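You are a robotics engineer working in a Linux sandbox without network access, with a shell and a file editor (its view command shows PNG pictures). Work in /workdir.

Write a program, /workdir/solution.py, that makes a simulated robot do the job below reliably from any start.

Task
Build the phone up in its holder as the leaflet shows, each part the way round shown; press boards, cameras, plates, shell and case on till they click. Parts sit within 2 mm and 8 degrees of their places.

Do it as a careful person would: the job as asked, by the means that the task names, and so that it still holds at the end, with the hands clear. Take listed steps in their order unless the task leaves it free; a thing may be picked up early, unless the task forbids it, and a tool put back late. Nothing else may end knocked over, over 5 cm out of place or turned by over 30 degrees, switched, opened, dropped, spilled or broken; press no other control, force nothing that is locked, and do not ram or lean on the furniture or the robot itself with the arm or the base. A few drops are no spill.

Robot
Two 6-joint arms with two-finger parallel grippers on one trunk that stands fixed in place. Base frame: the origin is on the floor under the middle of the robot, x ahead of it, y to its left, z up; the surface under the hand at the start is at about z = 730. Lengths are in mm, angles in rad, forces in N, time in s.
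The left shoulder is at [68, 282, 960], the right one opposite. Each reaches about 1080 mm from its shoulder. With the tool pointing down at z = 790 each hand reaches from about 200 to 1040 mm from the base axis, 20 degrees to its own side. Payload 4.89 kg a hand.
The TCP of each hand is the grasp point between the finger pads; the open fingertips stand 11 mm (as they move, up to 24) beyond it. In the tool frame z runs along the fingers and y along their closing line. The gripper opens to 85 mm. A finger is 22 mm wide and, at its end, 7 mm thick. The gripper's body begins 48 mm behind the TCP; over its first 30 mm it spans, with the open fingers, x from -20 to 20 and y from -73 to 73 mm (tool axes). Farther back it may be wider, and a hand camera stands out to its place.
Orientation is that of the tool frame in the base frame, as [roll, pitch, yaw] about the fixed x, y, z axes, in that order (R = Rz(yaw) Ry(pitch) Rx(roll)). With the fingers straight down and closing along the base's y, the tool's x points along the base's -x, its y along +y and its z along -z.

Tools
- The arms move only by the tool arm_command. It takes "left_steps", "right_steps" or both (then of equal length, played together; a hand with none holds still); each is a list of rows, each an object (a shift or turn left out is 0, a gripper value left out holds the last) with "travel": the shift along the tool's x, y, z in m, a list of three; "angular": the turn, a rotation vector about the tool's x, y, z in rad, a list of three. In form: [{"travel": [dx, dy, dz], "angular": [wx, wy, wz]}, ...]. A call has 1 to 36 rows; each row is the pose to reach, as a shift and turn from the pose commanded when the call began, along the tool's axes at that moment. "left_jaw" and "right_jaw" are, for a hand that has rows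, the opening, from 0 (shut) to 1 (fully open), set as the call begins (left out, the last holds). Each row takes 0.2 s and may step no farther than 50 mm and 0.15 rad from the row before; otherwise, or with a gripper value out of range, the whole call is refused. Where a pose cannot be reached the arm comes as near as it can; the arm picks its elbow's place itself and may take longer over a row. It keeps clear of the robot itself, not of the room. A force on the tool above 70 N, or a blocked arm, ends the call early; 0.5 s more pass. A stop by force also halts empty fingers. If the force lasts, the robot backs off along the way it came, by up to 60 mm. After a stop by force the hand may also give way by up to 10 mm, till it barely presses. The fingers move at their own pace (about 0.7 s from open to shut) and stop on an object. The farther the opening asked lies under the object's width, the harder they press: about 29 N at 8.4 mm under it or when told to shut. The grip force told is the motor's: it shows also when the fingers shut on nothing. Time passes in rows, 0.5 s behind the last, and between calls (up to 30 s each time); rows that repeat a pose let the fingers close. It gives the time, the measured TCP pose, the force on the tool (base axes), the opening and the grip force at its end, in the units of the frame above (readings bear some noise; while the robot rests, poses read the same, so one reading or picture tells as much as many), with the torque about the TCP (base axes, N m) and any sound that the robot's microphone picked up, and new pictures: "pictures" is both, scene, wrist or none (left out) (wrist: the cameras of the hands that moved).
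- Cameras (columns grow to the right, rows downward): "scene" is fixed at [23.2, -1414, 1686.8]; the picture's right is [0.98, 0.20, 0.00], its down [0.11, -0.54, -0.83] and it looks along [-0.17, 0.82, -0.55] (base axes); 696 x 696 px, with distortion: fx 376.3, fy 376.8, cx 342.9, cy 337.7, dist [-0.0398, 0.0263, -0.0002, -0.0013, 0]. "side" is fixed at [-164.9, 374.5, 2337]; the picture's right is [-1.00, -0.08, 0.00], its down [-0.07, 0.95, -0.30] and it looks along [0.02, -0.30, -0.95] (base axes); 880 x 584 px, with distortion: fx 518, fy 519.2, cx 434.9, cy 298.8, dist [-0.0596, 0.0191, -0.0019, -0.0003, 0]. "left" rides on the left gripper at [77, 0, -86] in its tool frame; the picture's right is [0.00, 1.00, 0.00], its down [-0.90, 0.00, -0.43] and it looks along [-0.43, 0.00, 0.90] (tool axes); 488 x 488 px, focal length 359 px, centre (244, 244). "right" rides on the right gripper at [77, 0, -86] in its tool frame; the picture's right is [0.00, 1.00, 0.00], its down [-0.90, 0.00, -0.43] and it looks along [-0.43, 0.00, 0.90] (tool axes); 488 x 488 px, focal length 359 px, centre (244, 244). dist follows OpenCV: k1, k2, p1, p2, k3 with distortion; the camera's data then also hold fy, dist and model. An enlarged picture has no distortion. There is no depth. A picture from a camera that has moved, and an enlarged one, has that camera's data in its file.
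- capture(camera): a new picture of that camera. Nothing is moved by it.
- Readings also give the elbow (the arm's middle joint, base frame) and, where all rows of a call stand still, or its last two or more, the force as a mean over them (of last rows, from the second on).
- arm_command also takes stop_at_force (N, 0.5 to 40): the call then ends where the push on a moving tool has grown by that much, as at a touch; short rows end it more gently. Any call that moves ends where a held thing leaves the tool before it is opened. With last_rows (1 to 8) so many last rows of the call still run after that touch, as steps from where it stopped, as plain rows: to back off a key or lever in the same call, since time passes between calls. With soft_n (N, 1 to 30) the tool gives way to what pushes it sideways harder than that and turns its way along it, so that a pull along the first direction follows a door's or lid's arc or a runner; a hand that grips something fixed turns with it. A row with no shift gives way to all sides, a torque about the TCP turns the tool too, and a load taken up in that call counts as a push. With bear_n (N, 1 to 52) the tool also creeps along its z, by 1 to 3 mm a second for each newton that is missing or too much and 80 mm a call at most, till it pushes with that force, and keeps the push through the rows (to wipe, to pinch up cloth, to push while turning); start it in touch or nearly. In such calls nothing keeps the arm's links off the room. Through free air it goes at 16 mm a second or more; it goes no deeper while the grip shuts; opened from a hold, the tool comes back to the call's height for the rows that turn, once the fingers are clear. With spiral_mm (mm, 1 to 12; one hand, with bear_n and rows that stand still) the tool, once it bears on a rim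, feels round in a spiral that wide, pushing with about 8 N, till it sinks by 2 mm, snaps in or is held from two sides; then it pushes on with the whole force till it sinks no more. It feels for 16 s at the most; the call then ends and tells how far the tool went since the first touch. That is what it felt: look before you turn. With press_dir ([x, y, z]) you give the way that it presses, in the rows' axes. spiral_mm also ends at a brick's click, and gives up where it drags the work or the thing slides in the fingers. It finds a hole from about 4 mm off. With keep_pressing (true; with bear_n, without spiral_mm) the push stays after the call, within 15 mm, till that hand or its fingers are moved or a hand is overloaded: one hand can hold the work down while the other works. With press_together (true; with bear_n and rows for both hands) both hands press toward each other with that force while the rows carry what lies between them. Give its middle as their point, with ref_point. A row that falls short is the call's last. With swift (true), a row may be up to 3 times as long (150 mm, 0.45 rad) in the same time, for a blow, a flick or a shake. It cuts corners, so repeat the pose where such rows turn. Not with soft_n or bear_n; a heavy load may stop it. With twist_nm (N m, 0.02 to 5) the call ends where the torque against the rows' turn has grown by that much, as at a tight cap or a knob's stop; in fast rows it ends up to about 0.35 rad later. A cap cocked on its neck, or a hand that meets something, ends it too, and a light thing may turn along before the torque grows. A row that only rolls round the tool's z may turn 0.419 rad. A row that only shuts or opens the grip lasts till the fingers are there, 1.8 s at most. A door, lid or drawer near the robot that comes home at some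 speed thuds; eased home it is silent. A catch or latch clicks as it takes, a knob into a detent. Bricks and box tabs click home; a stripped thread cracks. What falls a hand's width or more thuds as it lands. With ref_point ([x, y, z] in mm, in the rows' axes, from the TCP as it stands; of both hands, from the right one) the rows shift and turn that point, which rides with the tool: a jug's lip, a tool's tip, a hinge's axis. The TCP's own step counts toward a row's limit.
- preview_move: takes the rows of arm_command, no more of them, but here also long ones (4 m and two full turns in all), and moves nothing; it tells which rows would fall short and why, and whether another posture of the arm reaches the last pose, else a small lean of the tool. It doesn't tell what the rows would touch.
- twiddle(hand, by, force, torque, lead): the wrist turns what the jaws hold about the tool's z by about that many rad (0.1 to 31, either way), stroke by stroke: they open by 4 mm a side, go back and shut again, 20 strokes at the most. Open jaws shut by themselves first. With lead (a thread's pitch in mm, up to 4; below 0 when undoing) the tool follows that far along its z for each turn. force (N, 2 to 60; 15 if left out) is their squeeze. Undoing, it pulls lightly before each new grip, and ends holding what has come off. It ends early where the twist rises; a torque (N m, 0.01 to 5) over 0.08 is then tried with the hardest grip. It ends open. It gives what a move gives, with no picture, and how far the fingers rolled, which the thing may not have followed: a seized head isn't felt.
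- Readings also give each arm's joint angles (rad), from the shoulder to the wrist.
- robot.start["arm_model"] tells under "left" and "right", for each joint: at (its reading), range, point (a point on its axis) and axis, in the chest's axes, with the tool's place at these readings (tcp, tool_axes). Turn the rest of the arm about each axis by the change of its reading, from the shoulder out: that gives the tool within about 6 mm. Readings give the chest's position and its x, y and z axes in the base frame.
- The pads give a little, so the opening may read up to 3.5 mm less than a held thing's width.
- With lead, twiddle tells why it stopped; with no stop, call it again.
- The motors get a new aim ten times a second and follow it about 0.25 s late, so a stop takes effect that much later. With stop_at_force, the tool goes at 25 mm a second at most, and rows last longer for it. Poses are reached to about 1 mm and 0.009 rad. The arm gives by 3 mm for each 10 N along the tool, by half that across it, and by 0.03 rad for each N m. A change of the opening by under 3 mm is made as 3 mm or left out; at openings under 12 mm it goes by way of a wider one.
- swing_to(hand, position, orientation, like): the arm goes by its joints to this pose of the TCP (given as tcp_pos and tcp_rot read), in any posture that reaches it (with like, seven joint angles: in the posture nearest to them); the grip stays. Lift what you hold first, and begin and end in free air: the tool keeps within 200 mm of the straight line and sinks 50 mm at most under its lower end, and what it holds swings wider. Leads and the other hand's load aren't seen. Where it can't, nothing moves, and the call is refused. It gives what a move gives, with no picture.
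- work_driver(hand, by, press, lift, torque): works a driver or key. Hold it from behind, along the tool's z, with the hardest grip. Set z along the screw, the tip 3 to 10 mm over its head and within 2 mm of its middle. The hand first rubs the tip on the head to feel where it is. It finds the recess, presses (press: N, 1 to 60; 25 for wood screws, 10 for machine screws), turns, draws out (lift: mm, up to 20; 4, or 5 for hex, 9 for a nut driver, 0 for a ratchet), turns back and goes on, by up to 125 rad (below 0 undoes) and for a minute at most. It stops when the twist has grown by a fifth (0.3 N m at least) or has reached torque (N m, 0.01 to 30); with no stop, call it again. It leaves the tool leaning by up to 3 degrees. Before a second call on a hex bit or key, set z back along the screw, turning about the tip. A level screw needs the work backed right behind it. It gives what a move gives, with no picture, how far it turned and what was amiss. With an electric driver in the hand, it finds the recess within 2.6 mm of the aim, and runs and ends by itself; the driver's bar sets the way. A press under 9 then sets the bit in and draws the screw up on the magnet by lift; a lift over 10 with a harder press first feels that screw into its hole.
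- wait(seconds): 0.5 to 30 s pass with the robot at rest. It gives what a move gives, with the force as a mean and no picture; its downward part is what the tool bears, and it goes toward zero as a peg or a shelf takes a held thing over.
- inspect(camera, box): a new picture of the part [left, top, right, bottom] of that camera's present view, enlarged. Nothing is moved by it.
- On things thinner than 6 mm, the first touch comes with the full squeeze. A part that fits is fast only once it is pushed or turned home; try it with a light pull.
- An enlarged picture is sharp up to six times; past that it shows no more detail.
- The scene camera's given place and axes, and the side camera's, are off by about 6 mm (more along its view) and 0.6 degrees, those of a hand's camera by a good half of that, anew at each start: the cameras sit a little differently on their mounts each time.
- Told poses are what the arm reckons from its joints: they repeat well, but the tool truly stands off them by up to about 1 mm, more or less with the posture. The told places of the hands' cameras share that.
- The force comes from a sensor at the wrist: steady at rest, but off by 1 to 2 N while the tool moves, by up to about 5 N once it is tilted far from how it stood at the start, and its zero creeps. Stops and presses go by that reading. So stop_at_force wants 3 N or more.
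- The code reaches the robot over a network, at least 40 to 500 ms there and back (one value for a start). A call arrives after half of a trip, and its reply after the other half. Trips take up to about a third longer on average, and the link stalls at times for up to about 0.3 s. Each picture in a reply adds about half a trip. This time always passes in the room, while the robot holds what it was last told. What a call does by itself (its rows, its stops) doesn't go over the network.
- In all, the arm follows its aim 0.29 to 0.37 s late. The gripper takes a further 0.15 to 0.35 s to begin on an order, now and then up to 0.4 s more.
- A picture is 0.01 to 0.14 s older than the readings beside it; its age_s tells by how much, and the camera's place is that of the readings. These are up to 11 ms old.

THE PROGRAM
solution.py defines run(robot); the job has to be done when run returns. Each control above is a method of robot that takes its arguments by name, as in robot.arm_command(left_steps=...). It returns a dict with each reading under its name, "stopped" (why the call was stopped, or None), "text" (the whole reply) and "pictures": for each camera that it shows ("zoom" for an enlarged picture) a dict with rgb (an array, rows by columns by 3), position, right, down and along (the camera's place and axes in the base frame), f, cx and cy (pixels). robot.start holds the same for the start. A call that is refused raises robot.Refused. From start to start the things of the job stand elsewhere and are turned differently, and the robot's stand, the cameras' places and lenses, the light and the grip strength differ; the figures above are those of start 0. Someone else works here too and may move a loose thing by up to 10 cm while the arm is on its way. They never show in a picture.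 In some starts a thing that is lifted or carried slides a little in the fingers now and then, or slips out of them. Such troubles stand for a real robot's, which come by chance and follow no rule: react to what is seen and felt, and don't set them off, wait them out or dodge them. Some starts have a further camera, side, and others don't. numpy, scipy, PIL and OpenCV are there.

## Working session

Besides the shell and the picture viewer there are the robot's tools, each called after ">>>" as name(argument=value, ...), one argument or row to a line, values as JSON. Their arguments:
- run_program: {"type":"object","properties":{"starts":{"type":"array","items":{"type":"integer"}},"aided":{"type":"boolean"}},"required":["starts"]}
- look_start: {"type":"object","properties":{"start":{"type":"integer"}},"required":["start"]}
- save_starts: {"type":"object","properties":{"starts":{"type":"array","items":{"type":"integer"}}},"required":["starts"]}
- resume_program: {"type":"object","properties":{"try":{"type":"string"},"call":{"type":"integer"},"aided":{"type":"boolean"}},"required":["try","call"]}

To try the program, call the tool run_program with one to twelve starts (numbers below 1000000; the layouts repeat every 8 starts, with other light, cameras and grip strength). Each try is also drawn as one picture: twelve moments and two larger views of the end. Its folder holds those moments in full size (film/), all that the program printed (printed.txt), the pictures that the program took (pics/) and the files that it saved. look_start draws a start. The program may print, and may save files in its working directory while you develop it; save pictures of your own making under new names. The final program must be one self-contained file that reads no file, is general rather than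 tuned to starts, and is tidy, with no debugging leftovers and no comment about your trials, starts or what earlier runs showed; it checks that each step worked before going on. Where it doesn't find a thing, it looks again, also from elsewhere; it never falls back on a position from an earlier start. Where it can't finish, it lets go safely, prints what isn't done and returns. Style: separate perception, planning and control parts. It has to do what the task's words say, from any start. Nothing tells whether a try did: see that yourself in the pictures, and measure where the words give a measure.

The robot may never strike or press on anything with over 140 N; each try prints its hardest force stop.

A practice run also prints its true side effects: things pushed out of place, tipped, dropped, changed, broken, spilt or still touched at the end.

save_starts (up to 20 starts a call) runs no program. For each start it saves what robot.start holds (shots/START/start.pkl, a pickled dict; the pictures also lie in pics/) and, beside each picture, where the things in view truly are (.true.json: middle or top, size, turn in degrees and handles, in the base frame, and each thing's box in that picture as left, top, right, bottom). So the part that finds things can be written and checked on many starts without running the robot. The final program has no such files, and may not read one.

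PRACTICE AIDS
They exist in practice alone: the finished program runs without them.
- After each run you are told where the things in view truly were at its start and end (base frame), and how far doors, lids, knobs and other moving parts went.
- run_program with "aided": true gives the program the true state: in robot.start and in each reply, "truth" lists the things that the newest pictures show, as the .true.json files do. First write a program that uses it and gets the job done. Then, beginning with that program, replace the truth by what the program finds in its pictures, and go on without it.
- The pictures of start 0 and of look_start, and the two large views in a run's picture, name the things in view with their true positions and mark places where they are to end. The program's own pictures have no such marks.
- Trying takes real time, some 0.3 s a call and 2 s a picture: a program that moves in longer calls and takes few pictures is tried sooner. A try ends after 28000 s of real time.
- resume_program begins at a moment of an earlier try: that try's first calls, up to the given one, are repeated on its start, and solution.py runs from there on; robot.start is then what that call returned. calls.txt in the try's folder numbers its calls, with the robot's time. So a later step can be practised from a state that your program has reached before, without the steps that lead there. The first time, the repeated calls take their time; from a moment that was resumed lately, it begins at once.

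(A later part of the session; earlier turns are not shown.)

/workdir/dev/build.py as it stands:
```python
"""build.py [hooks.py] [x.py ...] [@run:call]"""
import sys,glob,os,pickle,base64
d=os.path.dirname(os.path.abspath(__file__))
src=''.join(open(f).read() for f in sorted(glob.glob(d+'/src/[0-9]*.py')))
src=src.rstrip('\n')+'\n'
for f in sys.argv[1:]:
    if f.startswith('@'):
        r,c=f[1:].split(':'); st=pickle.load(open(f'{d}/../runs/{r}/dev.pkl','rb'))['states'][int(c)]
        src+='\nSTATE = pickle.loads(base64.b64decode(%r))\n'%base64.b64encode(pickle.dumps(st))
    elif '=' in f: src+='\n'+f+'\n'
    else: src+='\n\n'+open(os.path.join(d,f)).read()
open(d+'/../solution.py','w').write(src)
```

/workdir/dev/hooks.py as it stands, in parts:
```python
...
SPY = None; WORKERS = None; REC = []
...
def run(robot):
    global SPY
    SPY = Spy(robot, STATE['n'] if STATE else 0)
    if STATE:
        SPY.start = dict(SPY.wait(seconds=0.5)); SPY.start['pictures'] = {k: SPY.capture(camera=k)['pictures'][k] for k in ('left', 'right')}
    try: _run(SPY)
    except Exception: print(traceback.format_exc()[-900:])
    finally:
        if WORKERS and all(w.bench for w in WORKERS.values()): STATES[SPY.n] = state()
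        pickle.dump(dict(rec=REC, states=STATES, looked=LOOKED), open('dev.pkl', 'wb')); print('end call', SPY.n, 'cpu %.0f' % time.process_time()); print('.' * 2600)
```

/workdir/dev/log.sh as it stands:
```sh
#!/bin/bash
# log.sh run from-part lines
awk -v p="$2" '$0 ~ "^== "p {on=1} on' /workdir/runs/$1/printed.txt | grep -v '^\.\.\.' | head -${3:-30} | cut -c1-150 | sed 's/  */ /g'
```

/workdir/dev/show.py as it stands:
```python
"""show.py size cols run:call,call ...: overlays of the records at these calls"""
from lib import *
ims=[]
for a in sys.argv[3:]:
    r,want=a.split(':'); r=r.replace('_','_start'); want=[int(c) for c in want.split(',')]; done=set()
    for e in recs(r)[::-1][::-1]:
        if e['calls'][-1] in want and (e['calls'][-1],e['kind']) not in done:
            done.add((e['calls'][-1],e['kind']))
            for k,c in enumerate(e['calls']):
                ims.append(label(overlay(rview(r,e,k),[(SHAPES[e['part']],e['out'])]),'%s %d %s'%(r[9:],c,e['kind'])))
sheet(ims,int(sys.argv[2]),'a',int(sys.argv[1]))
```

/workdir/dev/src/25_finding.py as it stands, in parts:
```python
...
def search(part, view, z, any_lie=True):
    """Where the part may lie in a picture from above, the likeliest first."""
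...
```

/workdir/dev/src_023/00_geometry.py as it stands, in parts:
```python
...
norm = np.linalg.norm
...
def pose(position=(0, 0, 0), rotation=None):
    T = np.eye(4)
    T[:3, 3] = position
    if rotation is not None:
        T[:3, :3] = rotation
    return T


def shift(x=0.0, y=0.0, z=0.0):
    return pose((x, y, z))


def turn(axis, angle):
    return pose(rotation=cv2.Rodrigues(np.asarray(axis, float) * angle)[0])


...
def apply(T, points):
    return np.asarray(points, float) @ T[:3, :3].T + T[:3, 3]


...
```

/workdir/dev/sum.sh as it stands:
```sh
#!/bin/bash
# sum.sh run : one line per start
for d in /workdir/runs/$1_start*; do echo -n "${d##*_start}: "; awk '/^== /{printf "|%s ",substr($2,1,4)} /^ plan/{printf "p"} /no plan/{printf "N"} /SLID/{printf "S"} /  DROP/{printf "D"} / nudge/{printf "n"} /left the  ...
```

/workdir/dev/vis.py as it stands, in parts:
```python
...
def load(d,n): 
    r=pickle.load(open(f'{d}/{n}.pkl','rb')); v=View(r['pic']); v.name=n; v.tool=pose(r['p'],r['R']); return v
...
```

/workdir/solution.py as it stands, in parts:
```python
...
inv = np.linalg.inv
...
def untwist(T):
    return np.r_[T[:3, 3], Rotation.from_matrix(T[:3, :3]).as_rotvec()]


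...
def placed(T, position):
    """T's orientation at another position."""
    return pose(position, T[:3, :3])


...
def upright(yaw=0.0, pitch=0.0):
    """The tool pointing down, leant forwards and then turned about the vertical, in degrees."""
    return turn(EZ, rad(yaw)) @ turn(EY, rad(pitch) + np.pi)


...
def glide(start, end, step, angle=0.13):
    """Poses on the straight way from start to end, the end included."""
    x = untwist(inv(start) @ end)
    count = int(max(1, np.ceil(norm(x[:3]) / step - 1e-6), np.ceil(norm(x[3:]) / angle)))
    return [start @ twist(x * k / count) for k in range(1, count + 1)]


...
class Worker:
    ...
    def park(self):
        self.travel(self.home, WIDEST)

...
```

>>> run_program(
  starts=[0,5,6],
  aided=true,
)

```text
start 0: the program ran to its end; ended at 910 s after 575 calls; force stops 0; side effects: none; picture: runs/025_start0/film.png
truly, at the start (base frame, mm): vibration motor middle [440.0, 140.0, 743.0], turned -90.0 degrees; earpiece middle [583.0, 247.0, 736.0], turned -97.0 degrees; loudspeaker middle [481.0, 217.0, 736.0], turned -92.0 degrees; lithium battery middle [630.0, -165.0, 743.0], turned -90.0 degrees; sim carrier middle [630.0, -250.0, 741.0], turned -90.0 degrees; main board middle [530.0, 195.0, 741.0], turned -90.0 degrees; board shield middle [602.0, 197.0, 739.0], turned -95.0 degrees; large camera middle [440.0, 195.0, 744.0], turned -90.0 degrees; small camera middle [530.0, 140.0, 743.0], turned -90.0 degrees; charging board middle [606.0, 156.0, 739.0], turned -92.0 degrees; antenna plate middle [530.0, 255.0, 741.0], turned -90.0 degrees; rear shell middle [440.0, -200.0, 743.0], turned -90.0 degrees; bumper case middle [536.0, -212.0, 745.0], turned -96.0 degrees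; precision driver middle [626.0, 351.0, 795.0], turned -90.0 degrees; precision driver middle [626.0, 387.0, 795.0], turned -90.0 degrees; precision driver middle [662.0, 351.0, 795.0], turned -90.0 degrees
truly, at the end (base frame, mm): vibration motor middle [599.0, 29.0, 756.0], turned -89.0 degrees; earpiece middle [581.0, 57.0, 756.0], turned -90.0 degrees; loudspeaker middle [426.0, 0.0, 733.0], turned -89.0 degrees; lithium battery middle [630.0, -165.0, 743.0], turned -90.0 degrees; sim carrier middle [630.0, -250.0, 741.0], turned -90.0 degrees; main board middle [573.0, 39.0, 757.0], turned -91.0 degrees; board shield middle [602.0, 197.0, 739.0], turned -95.0 degrees; large camera middle [599.0, 54.0, 757.0], turned -89.0 degrees; small camera middle [599.0, 40.0, 756.0], turned -90.0 degrees; charging board middle [452.0, 0.0, 732.0], turned -1.0 degrees; antenna plate middle [530.0, 255.0, 741.0], turned -90.0 degrees; rear shell middle [440.0, -200.0, 743.0], turned -90.0 degrees; bumper case middle [536.0, -212.0, 745.0], turned -96.0 degrees; bit ring middle [435.0, 405.0, 741.0], turned -90.0 degrees; spare bit middle [548.0, 342.0, 748.0], turned -90.0 degrees; spare bit middle [548.0, 367.0, 748.0], turned -90.0 degrees
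................................................................................................................................................................................................................................................................................................................................................................................................................................................................................................................................................................................................................................................................................................................................................................................................................................................................................................................................................................................................................................................................................................................................................................................................................................................................................................................................................................................................................................................................................................................................................................................................................................................................................................................................................................................................................................................................................................................................................................................................................................................................................................................................................................................................................................................................................................................................................................................................................................................................................................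...................................................................................................

start 5: the program ran to its end; ended at 302 s after 169 calls; force stops 0; side effects: none; picture: runs/025_start5/film.png
truly, at the start (base frame, mm): earpiece middle [607.0, 250.0, 738.0], turned -61.0 degrees; loudspeaker middle [475.0, 192.0, 736.0], turned -97.0 degrees; lithium battery middle [630.0, -165.0, 743.0], turned -90.0 degrees; sim carrier middle [630.0, -250.0, 741.0], turned -90.0 degrees; main board middle [530.0, 177.0, 739.0], turned -91.0 degrees; board shield middle [620.0, 179.0, 738.0], turned -94.0 degrees; small camera middle [530.0, 140.0, 743.0], turned -90.0 degrees; charging board middle [620.0, 140.0, 742.0], turned -90.0 degrees; antenna plate middle [530.0, 255.0, 741.0], turned -90.0 degrees; rear shell middle [440.0, -200.0, 743.0], turned -90.0 degrees; bumper case middle [535.0, -200.0, 745.0], turned -90.0 degrees; precision driver middle [662.0, 351.0, 795.0], turned -90.0 degrees; precision driver middle [626.0, 351.0, 795.0], turned -90.0 degrees; precision driver middle [662.0, 387.0, 795.0], turned -90.0 degrees; precision driver middle [626.0, 387.0, 795.0], turned -90.0 degrees; precision driver middle [662.0, 423.0, 795.0], turned -90.0 degrees
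truly, at the end (base frame, mm): earpiece middle [607.0, 250.0, 738.0], turned -61.0 degrees; loudspeaker middle [475.0, 192.0, 736.0], turned -97.0 degrees; lithium battery middle [630.0, -165.0, 743.0], turned -90.0 degrees; sim carrier middle [630.0, -250.0, 741.0], turned -90.0 degrees; main board middle [642.0, -47.0, 731.0], turned 162.0 degrees; board shield middle [620.0, 179.0, 738.0], turned -94.0 degrees; small camera middle [530.0, 140.0, 743.0], turned -90.0 degrees; charging board middle [620.0, 140.0, 742.0], turned -90.0 degrees; antenna plate middle [530.0, 255.0, 741.0], turned -90.0 degrees; rear shell middle [440.0, -200.0, 743.0], turned -90.0 degrees; bumper case middle [535.0, -200.0, 745.0], turned -90.0 degrees; phone chassis middle [580.0, 0.0, 755.0], turned -90.0 degrees; spare bit middle [548.0, 342.0, 748.0], turned -90.0 degrees; precision driver middle [626.0, 351.0, 795.0], turned -90.0 degrees; spare bit middle [548.0, 367.0, 748.0], turned -90.0 degrees; bit ring middle [435.0, 405.0, 741.0], turned -90.0 degrees
.....................................................................................................................................................................................................................................................................................................................................................................................................................................................................................................................................................................................................................................................................................................................................................................................................................................................................................................................................................................................................................................................................................................................................................................................................................................................................................................................................................................................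..............................................................................................................................................................................................................................................................................................................................................................................................................................................................................................................................................................................................................................................................................................................................................................................................................................................................................................................................................................................................................................................................................................................................................................................................................

start 6: the program ran to its end; ended at 652 s after 399 calls; force stops 0; side effects: none; picture: runs/025_start6/film.png
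truly, at the start (base frame, mm): earpiece middle [622.0, 241.0, 736.0], turned 91.0 degrees; loudspeaker middle [445.0, 239.0, 736.0], turned -91.0 degrees; lithium battery middle [630.0, -165.0, 743.0], turned -90.0 degrees; sim carrier middle [632.0, -249.0, 741.0], turned -95.0 degrees; main board middle [539.0, 194.0, 741.0], turned -91.0 degrees; board shield middle [612.0, 195.0, 741.0], turned -91.0 degrees; small camera middle [530.0, 140.0, 743.0], turned -90.0 degrees; charging board middle [620.0, 140.0, 742.0], turned -90.0 degrees; antenna plate middle [530.0, 255.0, 741.0], turned -90.0 degrees; rear shell middle [440.0, -200.0, 743.0], turned -90.0 degrees; bumper case middle [528.0, -204.0, 745.0], turned -86.0 degrees; precision driver middle [626.0, 351.0, 795.0], turned -90.0 degrees; precision driver middle [662.0, 351.0, 795.0], turned -90.0 degrees; precision driver middle [626.0, 387.0, 795.0], turned -90.0 degrees; precision driver middle [662.0, 387.0, 795.0], turned -90.0 degrees; precision driver middle [626.0, 423.0, 795.0], turned -90.0 degrees
truly, at the end (base frame, mm): earpiece middle [580.0, 57.0, 756.0], turned -90.0 degrees; loudspeaker middle [445.0, 239.0, 736.0], turned -91.0 degrees; lithium battery middle [630.0, -165.0, 743.0], turned -90.0 degrees; sim carrier middle [632.0, -249.0, 741.0], turned -95.0 degrees; main board middle [573.0, 39.0, 757.0], turned -90.0 degrees; board shield middle [612.0, 195.0, 741.0], turned -91.0 degrees; small camera middle [599.0, 40.0, 756.0], turned -91.0 degrees; charging board middle [517.0, 55.0, 732.0], turned 13.0 degrees; antenna plate middle [530.0, 255.0, 741.0], turned -90.0 degrees; rear shell middle [440.0, -200.0, 743.0], turned -90.0 degrees; bumper case middle [528.0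, -204.0, 745.0], turned -86.0 degrees; bit ring middle [435.0, 405.0, 741.0], turned -90.0 degrees; spare bit middle [548.0, 343.0, 748.0], turned -90.0 degrees; spare bit middle [548.0, 368.0, 748.0], turned -90.0 degrees; spare bit middle [548.0, 393.0, 748.0], turned -90.0 degrees; spare bit middle [548.0, 418.0, 748.0], turned -90.0 degrees
....................................................................................................................................................................................................................................................................................................................................................................................................................................................................................................................................................................................................................................................................................................................................................................................................................................................................................................................................................................................................................................................................................................................................................................................................................................................................................................................................................................................................................................................................................................................................................................................................................................................................................................................................................................................................................................................................................................................................................................................................................................................................................................................................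...............................................................................................................................................................................................................................................................................................................................................................................................................................................................
```

```bash
cd /workdir/dev && ./sum.sh 025; grep -v '^\.\.\.\|in_hand\|follow' ../runs/025_start5/printed.txt | sed -n 3,45p | cut -c1-150 | sed 's/  */ /g'; tail -12 ../runs/025_start0/printed.txt | cut -c1-160 | grep -v '^\.\.'
```

```text
0: |flip p|main ppp*|larg p*|smal p*|vibr p.|earp p.|flip p|char p!p!p!p!p!p!p!p!p!p!p!p!p!p!p!p!p!p! GAVEUP |flip p|loud p!!!!!!!!!!!!!!!!!! GAVEUP 
   Stopped: the left arm did not get where it was sent (None). Not done: battery, board shield, antenna plate, rear shell, SIM carrier, bumper case. [575,54]
5: |flip p|main pp!!!!!!!!!!!!!!!!! GAVEUP |larg  GAVEUP |smal  GAVEUP |vibr  GAVEUP |earp  GAVEUP |flip  GAVEUP |flip  GAVEUP 
   Stopped: the left arm did not get where it was sent (None). Not done: battery, board shield, antenna plate, rear shell, SIM carrier, bumper case. [169,22]
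6: |flip p|main pSpp*|larg p*|smal p*|vibr p.|earp pL!pp.|flip ppp GAVEUP |flip  GAVEUP 
   Stopped: the left arm did not get where it was sent (None). Not done: battery, board shield, antenna plate, rear shell, SIM carrier, bumper case. [399,42]
== flip main board
 #53 measure 0.87/0.87/0.73 [-50. 177.8 -12.2] [20.3 -0.3 -0.8]
 plan 5.8 w 34.2 bite 6.9 slack 2.5 at [ 0. -2.1 3.2] pick -91/35 -> [-136. 0. -7.] -0/50
 #61 gripped 0.85/0.23 [-0. 0.07 -0.09] [-0.1 0. 0. ] open 34.1
 drop 0.0 left -0.2 [-1.3 -1.8 4.6] [ 0.08 -0.09 0.38]
-- flipped
== main board (call 70, cpu 14)
 #77 measure 0.53/0.53/0.62 [-127.3 3.7 -13.5] [-177.7 -1. 20.8]
 #81 measure 0.56/0.56/0.63 [-120.3 4.3 -23.3] [-178.2 -0.4 18.2]
 cannot lie there
 #87 measure 0.91/0.91/0.76 [-123.9 -0. -17.2] [-127.6 -126.9 0. ]
 plan 14.7 w 26.2 bite 1.9 slack 2.5 at [-2.1 0. -7.1] pick 90/55 -> [-136. 0. -3.] -0/50
 #96 gripped 0.72/0.37 [-0.07 -0.01 0.27] [-0.1 -1. 0. ] open 26.0
 drop 3.6 left 8.2 [ 0.9 3.5 -1.3] [11.27 0.33 3.25]
 #113 measure 0.41/0.41/0.00 [-137.7 0.2 -14.6] [-110.3 0.2 -141.6]
 #119 measure 0.80/0.80/0.80 [-157.7 -0.1 -20.4] [ 0. 0. -179.9]
 plan 11.8 w 34.2 bite 0.5 slack 2.5 at [ 0. 10.5 4.3] pick -90/20 -> [-49. 195. -10.] 90/20
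 #129 gripped 0.64/0.63 [-0.02 0.22 -0.01] [-1.2 0.7 -0.2] open 34.1
 #132 T: tcp-aim [-45.47 -81.3 8.97] F [-0.7 0. 1.3] open 34.1 
 #134 T: tcp-aim [220.4 -45.19 8.73] F [ 0.3 1.2 -0.4] open 34.1 
Trying again: the left arm did not get where it was sent (None).
 #138 T: tcp-aim [193.19 -13.08 9.96] F [-0.9 -1.9 1.3] open 84.7 
Trying again: the left arm did not get where it was sent (None).
 #139 T: tcp-aim [-69.65 -53.98 9.63] F [-0.8 -1.3 1.3] open 84.7 
Trying again: the left arm did not get where it was sent (None).
 #140 T: tcp-aim [-69.65 -53.98 9.63] F [-0.9 -1.2 1.3] open 84.7 
Trying again: the left arm did not get where it was sent (None).
 #141 T: tcp-aim [-69.65 -53.98 9.63] F [-0.7 -1.4 1.2] open 84.7 
Trying again: the left arm did not get where it was sent (None).
 #142 T: tcp-aim [-69.65 -53.98 9.63] F [-0.8 -1.3 1.1] open 84.7 
Trying again: the left arm did not get where it was sent (None).
 #143 T: tcp-aim [-69.65 -53.98 9.63] F [-0.8 -1.4 1.3] open 84.7 
Trying again: the left arm did not get where it was sent (None).
 #144 T: tcp-aim [-69.65 -53.98 9.63] F [-0.8 -1.5 1.1] open 84.7 
Trying again: the left arm did not get where it was sent (None).
 #145 T: tcp-aim [-69.65 -53.98 9.63] F [-0.6 -1.4 1.4] open 84.7 
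Trying again: the left arm did not get where it was sent (None).
 #146 T: tcp-aim [-69.65 -53.98 9.63] F [-0.8 -1.2 1.2] open 84.7 
Trying again: the left arm did not get where it was sent (None).
 #147 T: tcp-aim [-69.65 -53.98 9.63] F [-0.8 -1.2 1.2] open 84.7 
Trying again: the left arm did not get where it was sent (None).
 #148 T: tcp-aim [-69.65 -53.98 9.63] F [-0.8 -1.2 1.3] open 84.7 
Trying again: the left arm did not get where it was sent (None).
Trying again: the left arm did not get where it was sent (None).
  #570 T: tcp-aim [-161.82   33.04  -33.2 ] F [-1.7 -1.9 -0.8] open 85.1 
Trying again: the left arm did not get where it was sent (None).
  #571 T: tcp-aim [-161.92   33.04  -33.2 ] F [-1.6 -1.8 -1.1] open 85.1 
Trying again: the left arm did not get where it was sent (None).
  #571 T: tcp-aim [-161.92   33.04  -33.2 ] F [-1.6 -1.8 -1.1] open 85.1 
GAVE UP the loudspeaker could not be fitted
Not parked: the left arm did not get where it was sent (None).
Stopped: the left arm did not get where it was sent (None). Not done: battery, board shield, antenna plate, rear shell, SIM carrier, bumper case.
Not parked: the left arm did not get where it was sent (None).
end call 575 cpu 54
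```

```bash
cd /workdir && python - <<'EOF'
import pickle,glob
s=pickle.load(open(sorted(glob.glob('shots/*/start.pkl'))[0],'rb'))
m=s['arm_model']['left']
print(type(m), list(m) if isinstance(m,dict) else len(m))
print(m)
print([k for k in s])
EOF
grep -v '^\.\.\.\|in_hand\|follow' runs/025_start6/printed.txt | awk '/^== flip char/{on=1} on' | head -16 | cut -c1-150 | sed 's/  */ /g'; grep -v '^\.\.\.\|in_hand\|follow' runs/025_start0/printed.txt | awk '/^== flip char/{on=1} on' | head -18 | cut -c1-150 | sed 's/  */ /g';  grep -v '^\.\.\.\|in_hand\|follow' runs/025_start0/printed.txt | awk '/^== flip loud/{on=1} on' | head -14 | cut -c1-150 | sed 's/  */ /g'
```

```text
<class 'dict'> ['at', 'range', 'point', 'axis', 'slides', 'tcp', 'tool_axes']
{'at': [-0.05864, -0.0192, 0.0, 1.85284, 1.83382, 1.57115, -0.05829], 'range': [[-2.96706, 2.96706], [-1.65806, 1.95477], [0.0, 0.0], [0.03491, 2.86234], [-1.15192, 4.76475], [-2.96706, 2.96706], [-3.05433, 3.05433]], 'point': [[60.0, 420.0, 0.0], [68.1, 282.2, 0.0], [68.1, 282.2, 0.0], [52.2, 412.5, 424.9], [430.1, 434.7, 323.1], [437.6, 307.9, 323.1], [537.4, 313.8, 223.1]], 'axis': [[0.0, 0.0, -1.0], [-0.0585, 0.9983, 0.0], [0.0, 0.0, 0.0], [-0.0585, 0.9983, 0.0], [0.0585, -0.9983, 0.0], [0.9983, 0.0585, 0.0001], [-0.0001, -0.0004, 1.0]], 'slides': [False, False, False, False, False, False, False], 'tcp': [537.4, 313.8, 81.0], 'tool_axes': [[-1.0, -0.0002, -0.0001], [-0.0002, 1.0, 0.0004], [0.0001, 0.0004, -1.0]]}
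['stopped', 'text', 'time', 'left_tcp_pos', 'left_tcp_rot', 'left_contact_force', 'left_ft_torque', 'left_opening', 'left_gripper_force', 'left_joint angles', 'left_elbow', 'right_tcp_pos', 'right_tcp_rot', 'right_contact_force', 'right_ft_torque', 'right_opening', 'right_gripper_force', 'right_joint angles', 'right_elbow', 'chest position', 'chest axes', 'pictures', 'arm_model']
== flip charging board
 #355 measure 0.81/0.81/0.76 [ 40.1 139.8 -10.2] [ 0. -0. -0.]
 plan 11.1 w 22.1 bite 7.1 slack 2.5 at [ 0. -2.8 2.9] pick 90/55 -> [-133. -0. -10.] 0/50
 #360 T: tcp-aim [ 3.05 -0.63 5.49] F [-5.4 0.3 -1.1] open 27.3 
flip: the fingers met something beside the charging board
 #367 measure 0.80/0.80/0.76 [ 41.9 139.7 -10.1] [ 0. -0. -1.1]
 plan 11.1 w 22.1 bite 7.1 slack 2.5 at [ 0. -2.8 2.9] pick 89/55 -> [-133. -0. -10.] 0/50
 #372 T: tcp-aim [ 3.27 -0.74 6.39] F [-5.4 0.5 -1.3] open 26.8 
flip: the fingers met something beside the charging board
 #379 measure 0.81/0.81/0.77 [ 43.2 139.6 -10.1] [ 0. -0. -1.6]
 plan 14.2 w 18.8 bite 3.2 slack 2.5 at [0.7 0. 6.1] pick -2/50 -> [-135. 2. -8.] -90/55
 #387 gripped 0.69/0.22 [ 0.17 -0. 0.11] [ 0.7 -0.3 -0. ] open 18.5
 #389 T: tcp-aim [23.27 23.59 25.67] F [ 6.4 -1.9 1.4] open 18.5 
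flip: the left arm did not get where it was sent (None)
 #393 T: tcp-aim [-12.58 61.77 8.16] F [-1.8 -1.8 -0.8] open 85.3 
GAVE UP the left arm did not get where it was sent (None)
== flip charging board
 #309 measure 0.79/0.79/0.66 [ 25.9 155. -13.3] [-22.6 0.5 -1.7]
 plan 12.9 w 22.1 bite 4.0 slack 2.5 at [0. 5.6 6. ] pick 88/32 -> [-137. 0. -10.] -0/50
 #317 gripped 0.92/0.48 [-0. 0.01 0.05] [-1.4 -0. 0. ] open 22.0
 drop 5.3 left 0.1 [-1.3 -4.1 -0.7] [ 0.32 -5.29 -1.84]
-- flipped
== charging board (call 326, cpu 35)
 #335 measure 0.59/0.59/0.56 [-129. 1.3 -13.7] [-178.2 0.1 17.8]
 plan 8.6 w 18.8 bite 5.3 slack 2.5 at [ 0.7 0. -3.6] pick -0/44 -> [-133. -0. -9.] -0/50
 #338 T: tcp-aim [-0.15 -0.08 0.96] F [0.2 0.5 0.7] open 23.9 
Trying again: the charging board no longer lies where it was.
 #345 measure 0.58/0.58/0.51 [-128.8 1.5 -13.8] [-178.4 0.4 18.4]
 plan 9.8 w 18.8 bite 5.4 slack 2.5 at [ 1.4 0. -3.6] pick -0/43 -> [-133. -0. -9.] -0/50
 #348 T: tcp-aim [-0.03 0.02 0.79] F [ 0.3 0.2 -0.8] open 23.6 
Trying again: the charging board no longer lies where it was.
 #355 measure 0.59/0.59/0.53 [-128.2 1.5 -14.9] [-178.2 0.3 17.9]
 plan 11.4 w 18.8 bite 5.3 slack 2.5 at [ 0.7 0. -3.6] pick -0/44 -> [-133. -0. -9.] -0/50
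 #358 T: tcp-aim [-0.01 -0.09 1.14] F [ 0.6 0.8 -0.2] open 23.6 
== flip loudspeaker
 #518 measure 0.92/0.92/0.85 [-99. 216.6 -17.1] [ 0. 0. -1.8]
 plan 11.0 w 18.8 bite 4.6 slack 2.5 at [0.7 0. 9.7] pick -2/55 -> [-132. 0. -7.] -0/50
 #526 gripped 0.81/0.77 [-0.19 -0.04 -0.13] [-0.2 -0. -0.3] open 18.2
 drop 1.1 left 3.9 [ 1.3 1.8 -1.4] [ 4.77 -0.08 -1.48]
-- flipped
== loudspeaker (call 535, cpu 50)
 #544 measure 0.23/0.23/0.47 [-145.2 -0.3 -20.1] [0. 0. 0.6]
 #550 measure 0.93/0.93/0.66 [-153.8 -0.1 -14.2] [179.9 0.9 -0.6]
 plan 5.8 w 24.8 bite 4.8 slack 2.5 at [ 0. -8.4 -4.3] pick -89/55 -> [-142. 195. -1.] -0/35
 #551 T: tcp-aim [-8.71 3.75 43.98] F [ 2.9 1.1 -2.2] open 29.6 
Trying again: the left arm did not get where it was sent (None).
 #555 T: tcp-aim [-35.57 29.81 44.31] F [-2.4 -3.2 -0.7] open 85.1 
Trying again: the left arm did not get where it was sent (None).
```

```bash
cd /workdir/dev && cat > x8.py <<'EOF'
def experiment(workers, fitted):
    out = []
    for w in workers.values(): w.park()
    for side, w in workers.items():
        arm = w.arm; joints = SPY.last[side + '_joint angles']
        for x, y in ((-135, 0), (-150, 255), (50, 255), (50, 140), (0, 0), (0, -60), (-60, -100)):
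            for yaw in (-120, -90, -45, 0, 45, 90, 120):
                for pitch in (-55, -40, -20, 0, 20, 40, 55):
                    T = placed(upright(yaw, pitch), (580 + x, y * w.sign, 755))
                    rows = [untwist(inv(arm.aim) @ P) for P in glide(arm.aim, T, 60, 0.25)]
                    r = SPY._r.preview_move(**{side + '_steps': [dict(travel=(v[:3] / 1000).tolist(), angular=v[3:].tolist()) for v in rows]})
                    out.append((side, x, y, yaw, pitch, T, len(rows), r))
    pickle.dump((out, SPY.start['arm_model'], {k: v for k, v in SPY.start.items() if k != 'pictures'}), open('prev.pkl', 'wb'))
EOF
python build.py hooks.py x8.py && sed -i "s/print('.' \* 2600)/print('.' * 2600)/" ../solution.py
```

```text
(no output)
```

>>> run_program(
  starts=[0],
  aided=true,
)

```text
start 0: the program ran to its end; ended at 70 s after 688 calls; force stops 0; side effects: none; picture: runs/026_start0/film.png
truly, at the start (base frame, mm): vibration motor middle [440.0, 140.0, 743.0], turned -90.0 degrees; earpiece middle [583.0, 247.0, 736.0], turned -97.0 degrees; loudspeaker middle [481.0, 217.0, 736.0], turned -92.0 degrees; lithium battery middle [630.0, -165.0, 743.0], turned -90.0 degrees; sim carrier middle [630.0, -250.0, 741.0], turned -90.0 degrees; main board middle [530.0, 195.0, 741.0], turned -90.0 degrees; board shield middle [602.0, 197.0, 739.0], turned -95.0 degrees; large camera middle [440.0, 195.0, 744.0], turned -90.0 degrees; small camera middle [530.0, 140.0, 743.0], turned -90.0 degrees; charging board middle [606.0, 156.0, 739.0], turned -92.0 degrees; antenna plate middle [530.0, 255.0, 741.0], turned -90.0 degrees; rear shell middle [440.0, -200.0, 743.0], turned -90.0 degrees; bumper case middle [536.0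, -212.0, 745.0], turned -96.0 degrees; precision driver middle [626.0, 351.0, 795.0], turned -90.0 degrees; precision driver middle [626.0, 387.0, 795.0], turned -90.0 degrees; precision driver middle [662.0, 351.0, 795.0], turned -90.0 degrees
truly, at the end (base frame, mm): vibration motor middle [440.0, 140.0, 743.0], turned -90.0 degrees; earpiece middle [583.0, 247.0, 736.0], turned -97.0 degrees; loudspeaker middle [481.0, 217.0, 736.0], turned -92.0 degrees; lithium battery middle [630.0, -165.0, 743.0], turned -90.0 degrees; sim carrier middle [630.0, -250.0, 741.0], turned -90.0 degrees; main board middle [530.0, 195.0, 741.0], turned -90.0 degrees; board shield middle [602.0, 197.0, 739.0], turned -95.0 degrees; large camera middle [440.0, 195.0, 744.0], turned -90.0 degrees; small camera middle [530.0, 140.0, 743.0], turned -90.0 degrees; charging board middle [606.0, 156.0, 739.0], turned -92.0 degrees; antenna plate middle [530.0, 255.0, 741.0], turned -90.0 degrees; rear shell middle [440.0, -200.0, 743.0], turned -90.0 degrees; bumper case middle [536.0, -212.0, 745.0], turned -96.0 degrees; precision driver middle [626.0, 351.0, 795.0], turned -90.0 degrees; precision driver middle [626.0, 387.0, 795.0], turned -90.0 degrees; spare bit middle [548.0, 342.0, 748.0], turned -90.0 degrees
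................................................................................................................................................................................................................................................................................................................................................................................................................................................................................................................................................................................................................................................................................................................................................................................................................................................................................................................................................................................................................................................................................................................................................................................................................................................................................................................................................................................................................................................................................................................................................................................................................................................................................................................................................................................................................................................................................................................................................................................................................................................................................................................................................................................................................................................................................................................................................................................................................................................................................................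...................................................................................................
```

```bash
cd /workdir && python - <<'EOF'
import pickle,re,collections
out,m,st=pickle.load(open('runs/026_start0/prev.pkl','rb'))
print(list(out[0][-1]))
kinds=collections.Counter(re.sub(r'[-\d.]+','#',o[-1]['text'])[:330] for o in out)
for k,n in kinds.most_common(7): print(n,repr(k))
EOF
```

```text
['stopped', 'text', 'every row is in reach', 'truth', 'pictures']
652 'every row is in reach'
3 "left hand would fall short: row # (row #: the arm would meet the robot's body; short by # mm and # rad; no clear posture reaches the last pose from here; it does with the tool turned by [#, #, #] rad about the base axes)"
3 'left hand would fall short: row # (row #: the arm would meet the other arm; short by # mm and # rad; no clear posture reaches the last pose from here; it does with the tool turned by [#, #, #] rad about the base axes)'
3 'left hand would fall short: row # (row #: joint # at its end (# is at the shoulder); short by # mm and # rad; no clear posture reaches the last pose from here; it does with the tool turned by [#, #, #] rad about the base axes)'
3 'left hand would fall short: row #, # (row #: the arm would meet the other arm; short by # mm and # rad; no clear posture reaches the last pose from here; it does with the tool turned by [#, #, #] rad about the base axes)'
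3 "right hand would fall short: row # (row #: the arm would meet the robot's body; short by # mm and # rad; no clear posture reaches the last pose from here; it does with the tool turned by [#, #, #] rad about the base axes)"
3 'right hand would fall short: row # (row #: joint # at its end (# is at the shoulder); short by # mm and # rad; no clear posture reaches the last pose from here; it does with the tool turned by [#, #, #] rad about the base axes)'
```

```bash
cd /workdir/dev && cat > t_ik.py <<'EOF'
from lib import *
import re
out,m,st=pickle.load(open('../runs/026_start0/prev.pkl','rb'))
class K:
    def __init__(s,side):
        a=m[side]; s.keep=[k for k in range(7) if any(a['axis'][k])]
        s.at=np.array(a['at'])[s.keep]; s.range=np.array(a['range'])[s.keep]; s.p=np.array(a['point'])[s.keep]+(0,0,960); s.ax=np.array(a['axis'])[s.keep]
        s.T=pose(np.array(a['tcp'])+(0,0,960),np.array(a['tool_axes']).T)
    def fk(s,q):
        M=np.eye(4); P=[];A=[]
        for p,a,d in zip(s.p,s.ax,q-s.at):
            P.append(apply(M,p));A.append(M[:3,:3]@a); M=M@shift(*p)@turn(a,d)@shift(*-p)
        return M@s.T,np.array(P),np.array(A)
    def ik(s,T):
        q=s.at.copy()
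        for G in glide(s.T,T,60,0.25)+[T]*3:
            F,P,A=s.fk(q); J=np.r_[np.cross(A,F[:3,3]-P).T/300,A.T]; e=np.r_[(G[:3,3]-F[:3,3])/300,Rotation.from_matrix(G[:3,:3]@F[:3,:3].T).as_rotvec()]
            q=q+np.linalg.solve(J.T@J+1e-3*np.eye(6),J.T@e)
        return q,norm(e),P
if __name__=='__main__':
  k=K('left')
  for side,x,y,yaw,pitch,T,n,r in out:
    if side!='left': continue
    bad=r['text']!='every row is in reach'; q,e,P=k.ik(T)
    if bad: print(x,y,yaw,pitch,re.search(r'\(row \d+: ([^;]*)',r['text']).group(1)[-22:],q.round(1),'%.2f'%e,P[3].round(),P[4].round())
  print([o[-1]['every row is in reach'] for o in out[:3]], [list(o[-1]) for o in out if 'short' in o[-1]['text']][0])
  print('ok extremes',np.array([k.ik(o[5])[0] for o in out if o[0]=='left' and 'short' not in o[-1]['text']]).T.round(2).tolist().__len__())
  Q=np.array([k.ik(o[5])[0] for o in out if o[0]=='left' and 'short' not in o[-1]['text']]); print(Q.min(0),Q.max(0)); print(k.range.T)
EOF
python t_ik.py
```

```text
-135 0 0 -55  meet the robot's body [0.9 0.9 2.1 3.8 2.2 0.6] 0.00 [295. 138. 826.] [199.  55. 826.]
-150 255 -45 -55  meet the robot's body [-0.5  1.2  2.8  4.4  0.7 -1.1] 0.00 [146. 460. 858.] [208. 350. 858.]
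-150 255 -45 -40  meet the robot's body [-0.3  0.8  2.8  3.9  1.  -1. ] 0.00 [191. 456. 905.] [231. 336. 905.]
-150 255 0 -55  meet the robot's body [0.2 1.2 2.6 4.8 1.7 0.1] 0.00 [196. 390. 812.] [174. 265. 812.]
-150 255 120 55  meet the robot's body [-0.5  0.8  2.8  3.6  0.6  1.5] 0.00 [180. 484. 897.] [245. 375. 897.]
0 -60 -120 40 uld meet the other arm [ 0.8  0.9  1.3  2.1  2.2 -1.3] 0.00 [520. -35. 960.] [ 432. -127.  960.]
0 -60 -120 55 uld meet the other arm [ 0.8  1.   1.2  1.8  2.5 -1.1] 0.00 [511. -78. 933.] [ 418. -164.  933.]
0 -60 -45 55 (1 is at the shoulder) [ 0.6  1.8 -0.6  0.3  1.7 -0.1] 0.07 [726. -50. 975.] [ 654. -154.  975.]
0 -60 120 -55 (1 is at the shoulder) [0.7 1.6 0.  0.6 1.9 2.9] 0.07 [692. -80. 975.] [ 614. -180.  975.]
-60 -100 -120 20 uld meet the other arm [ 0.8  0.8  1.4  2.2  1.9 -1.3] 0.00 [495. -11. 991.] [ 407. -103.  991.]
-60 -100 -120 40 uld meet the other arm [ 0.9  0.9  1.3  2.   2.2 -1.1] 0.00 [476. -79. 967.] [ 380. -162.  967.]
-60 -100 -120 55 uld meet the other arm [ 0.9  1.   1.2  1.7  2.4 -0.9] 0.00 [ 468. -125.  942.] [ 368. -202.  942.]
-60 -100 -90 40 uld meet the other arm [ 0.8  1.1  1.   1.5  2.  -0.6] 0.00 [ 553. -106.  992.] [ 461. -194.  992.]
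-60 -100 -90 55 uld meet the other arm [ 0.8  1.2  0.7  1.1  2.1 -0.5] 0.00 [ 569. -163.  967.] [ 475. -247.  967.]
-60 -100 -45 55 (1 is at the shoulder) [ 0.7  1.5  0.   0.6  1.7 -0.1] 0.04 [686. -97. 977.] [ 606. -196.  976.]
-60 -100 90 -55 uld meet the other arm [0.8 1.2 0.7 1.1 2.1 2.7] 0.00 [ 569. -163.  967.] [ 474. -247.  967.]
-60 -100 90 -40 uld meet the other arm [0.8 1.1 1.  1.5 2.  2.5] 0.00 [ 553. -106.  992.] [ 461. -194.  992.]
['', '', ''] ['stopped', 'text', 'left hand would fall short', 'truth', 'pictures']
ok extremes 6
[-0.46  0.33  0.01  0.63  0.62 -2.66] [0.94 1.55 2.74 4.29 2.53 2.96]
[[-2.97 -1.66  0.03 -1.15 -2.97 -3.05]
 [ 2.97  1.95  2.86  4.76  2.97  3.05]]
```

```bash
cd /workdir/dev && python show.py 330 4 025_5:77,87 025_0:335,550; ./log.sh 025_start6 earp 8
```

```text
== earpiece (call 270, cpu 31)
 #277 measure 0.95/0.00/0.90 [ 41.4 240.9 -11.1] [180. 1.1 0. ]
 plan 8.3 w 15.2 bite 3.8 slack 2.5 at [ 0. -4.1 -4.3] pick -89/55 -> [-142. 140. -6.] 0/35
 #280 follow 0.95/0.65 [ 0.58 -0.19 -0.34] [-1. 0.1 -0.1] open 20.0
 #285 gripped 0.80/0.15 [-0.29 -0.42 -0.77] [-2.1 -0.4 0.8] open 15.1
 #287 stopped in row 26 (left hand): the held thing left the tool; the commanded pose is now the measured one
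 #287 T: tcp-aim [0. 0. 0.] F [2.1 1.5 0.8] open 8.3 stopped in row 26 (left hand): the held thing left the tool;
Trying again: the left arm did not get where it was sent (stopped in row 26 (left hand): the held thing left the tool; the commanded pose is now the m
```

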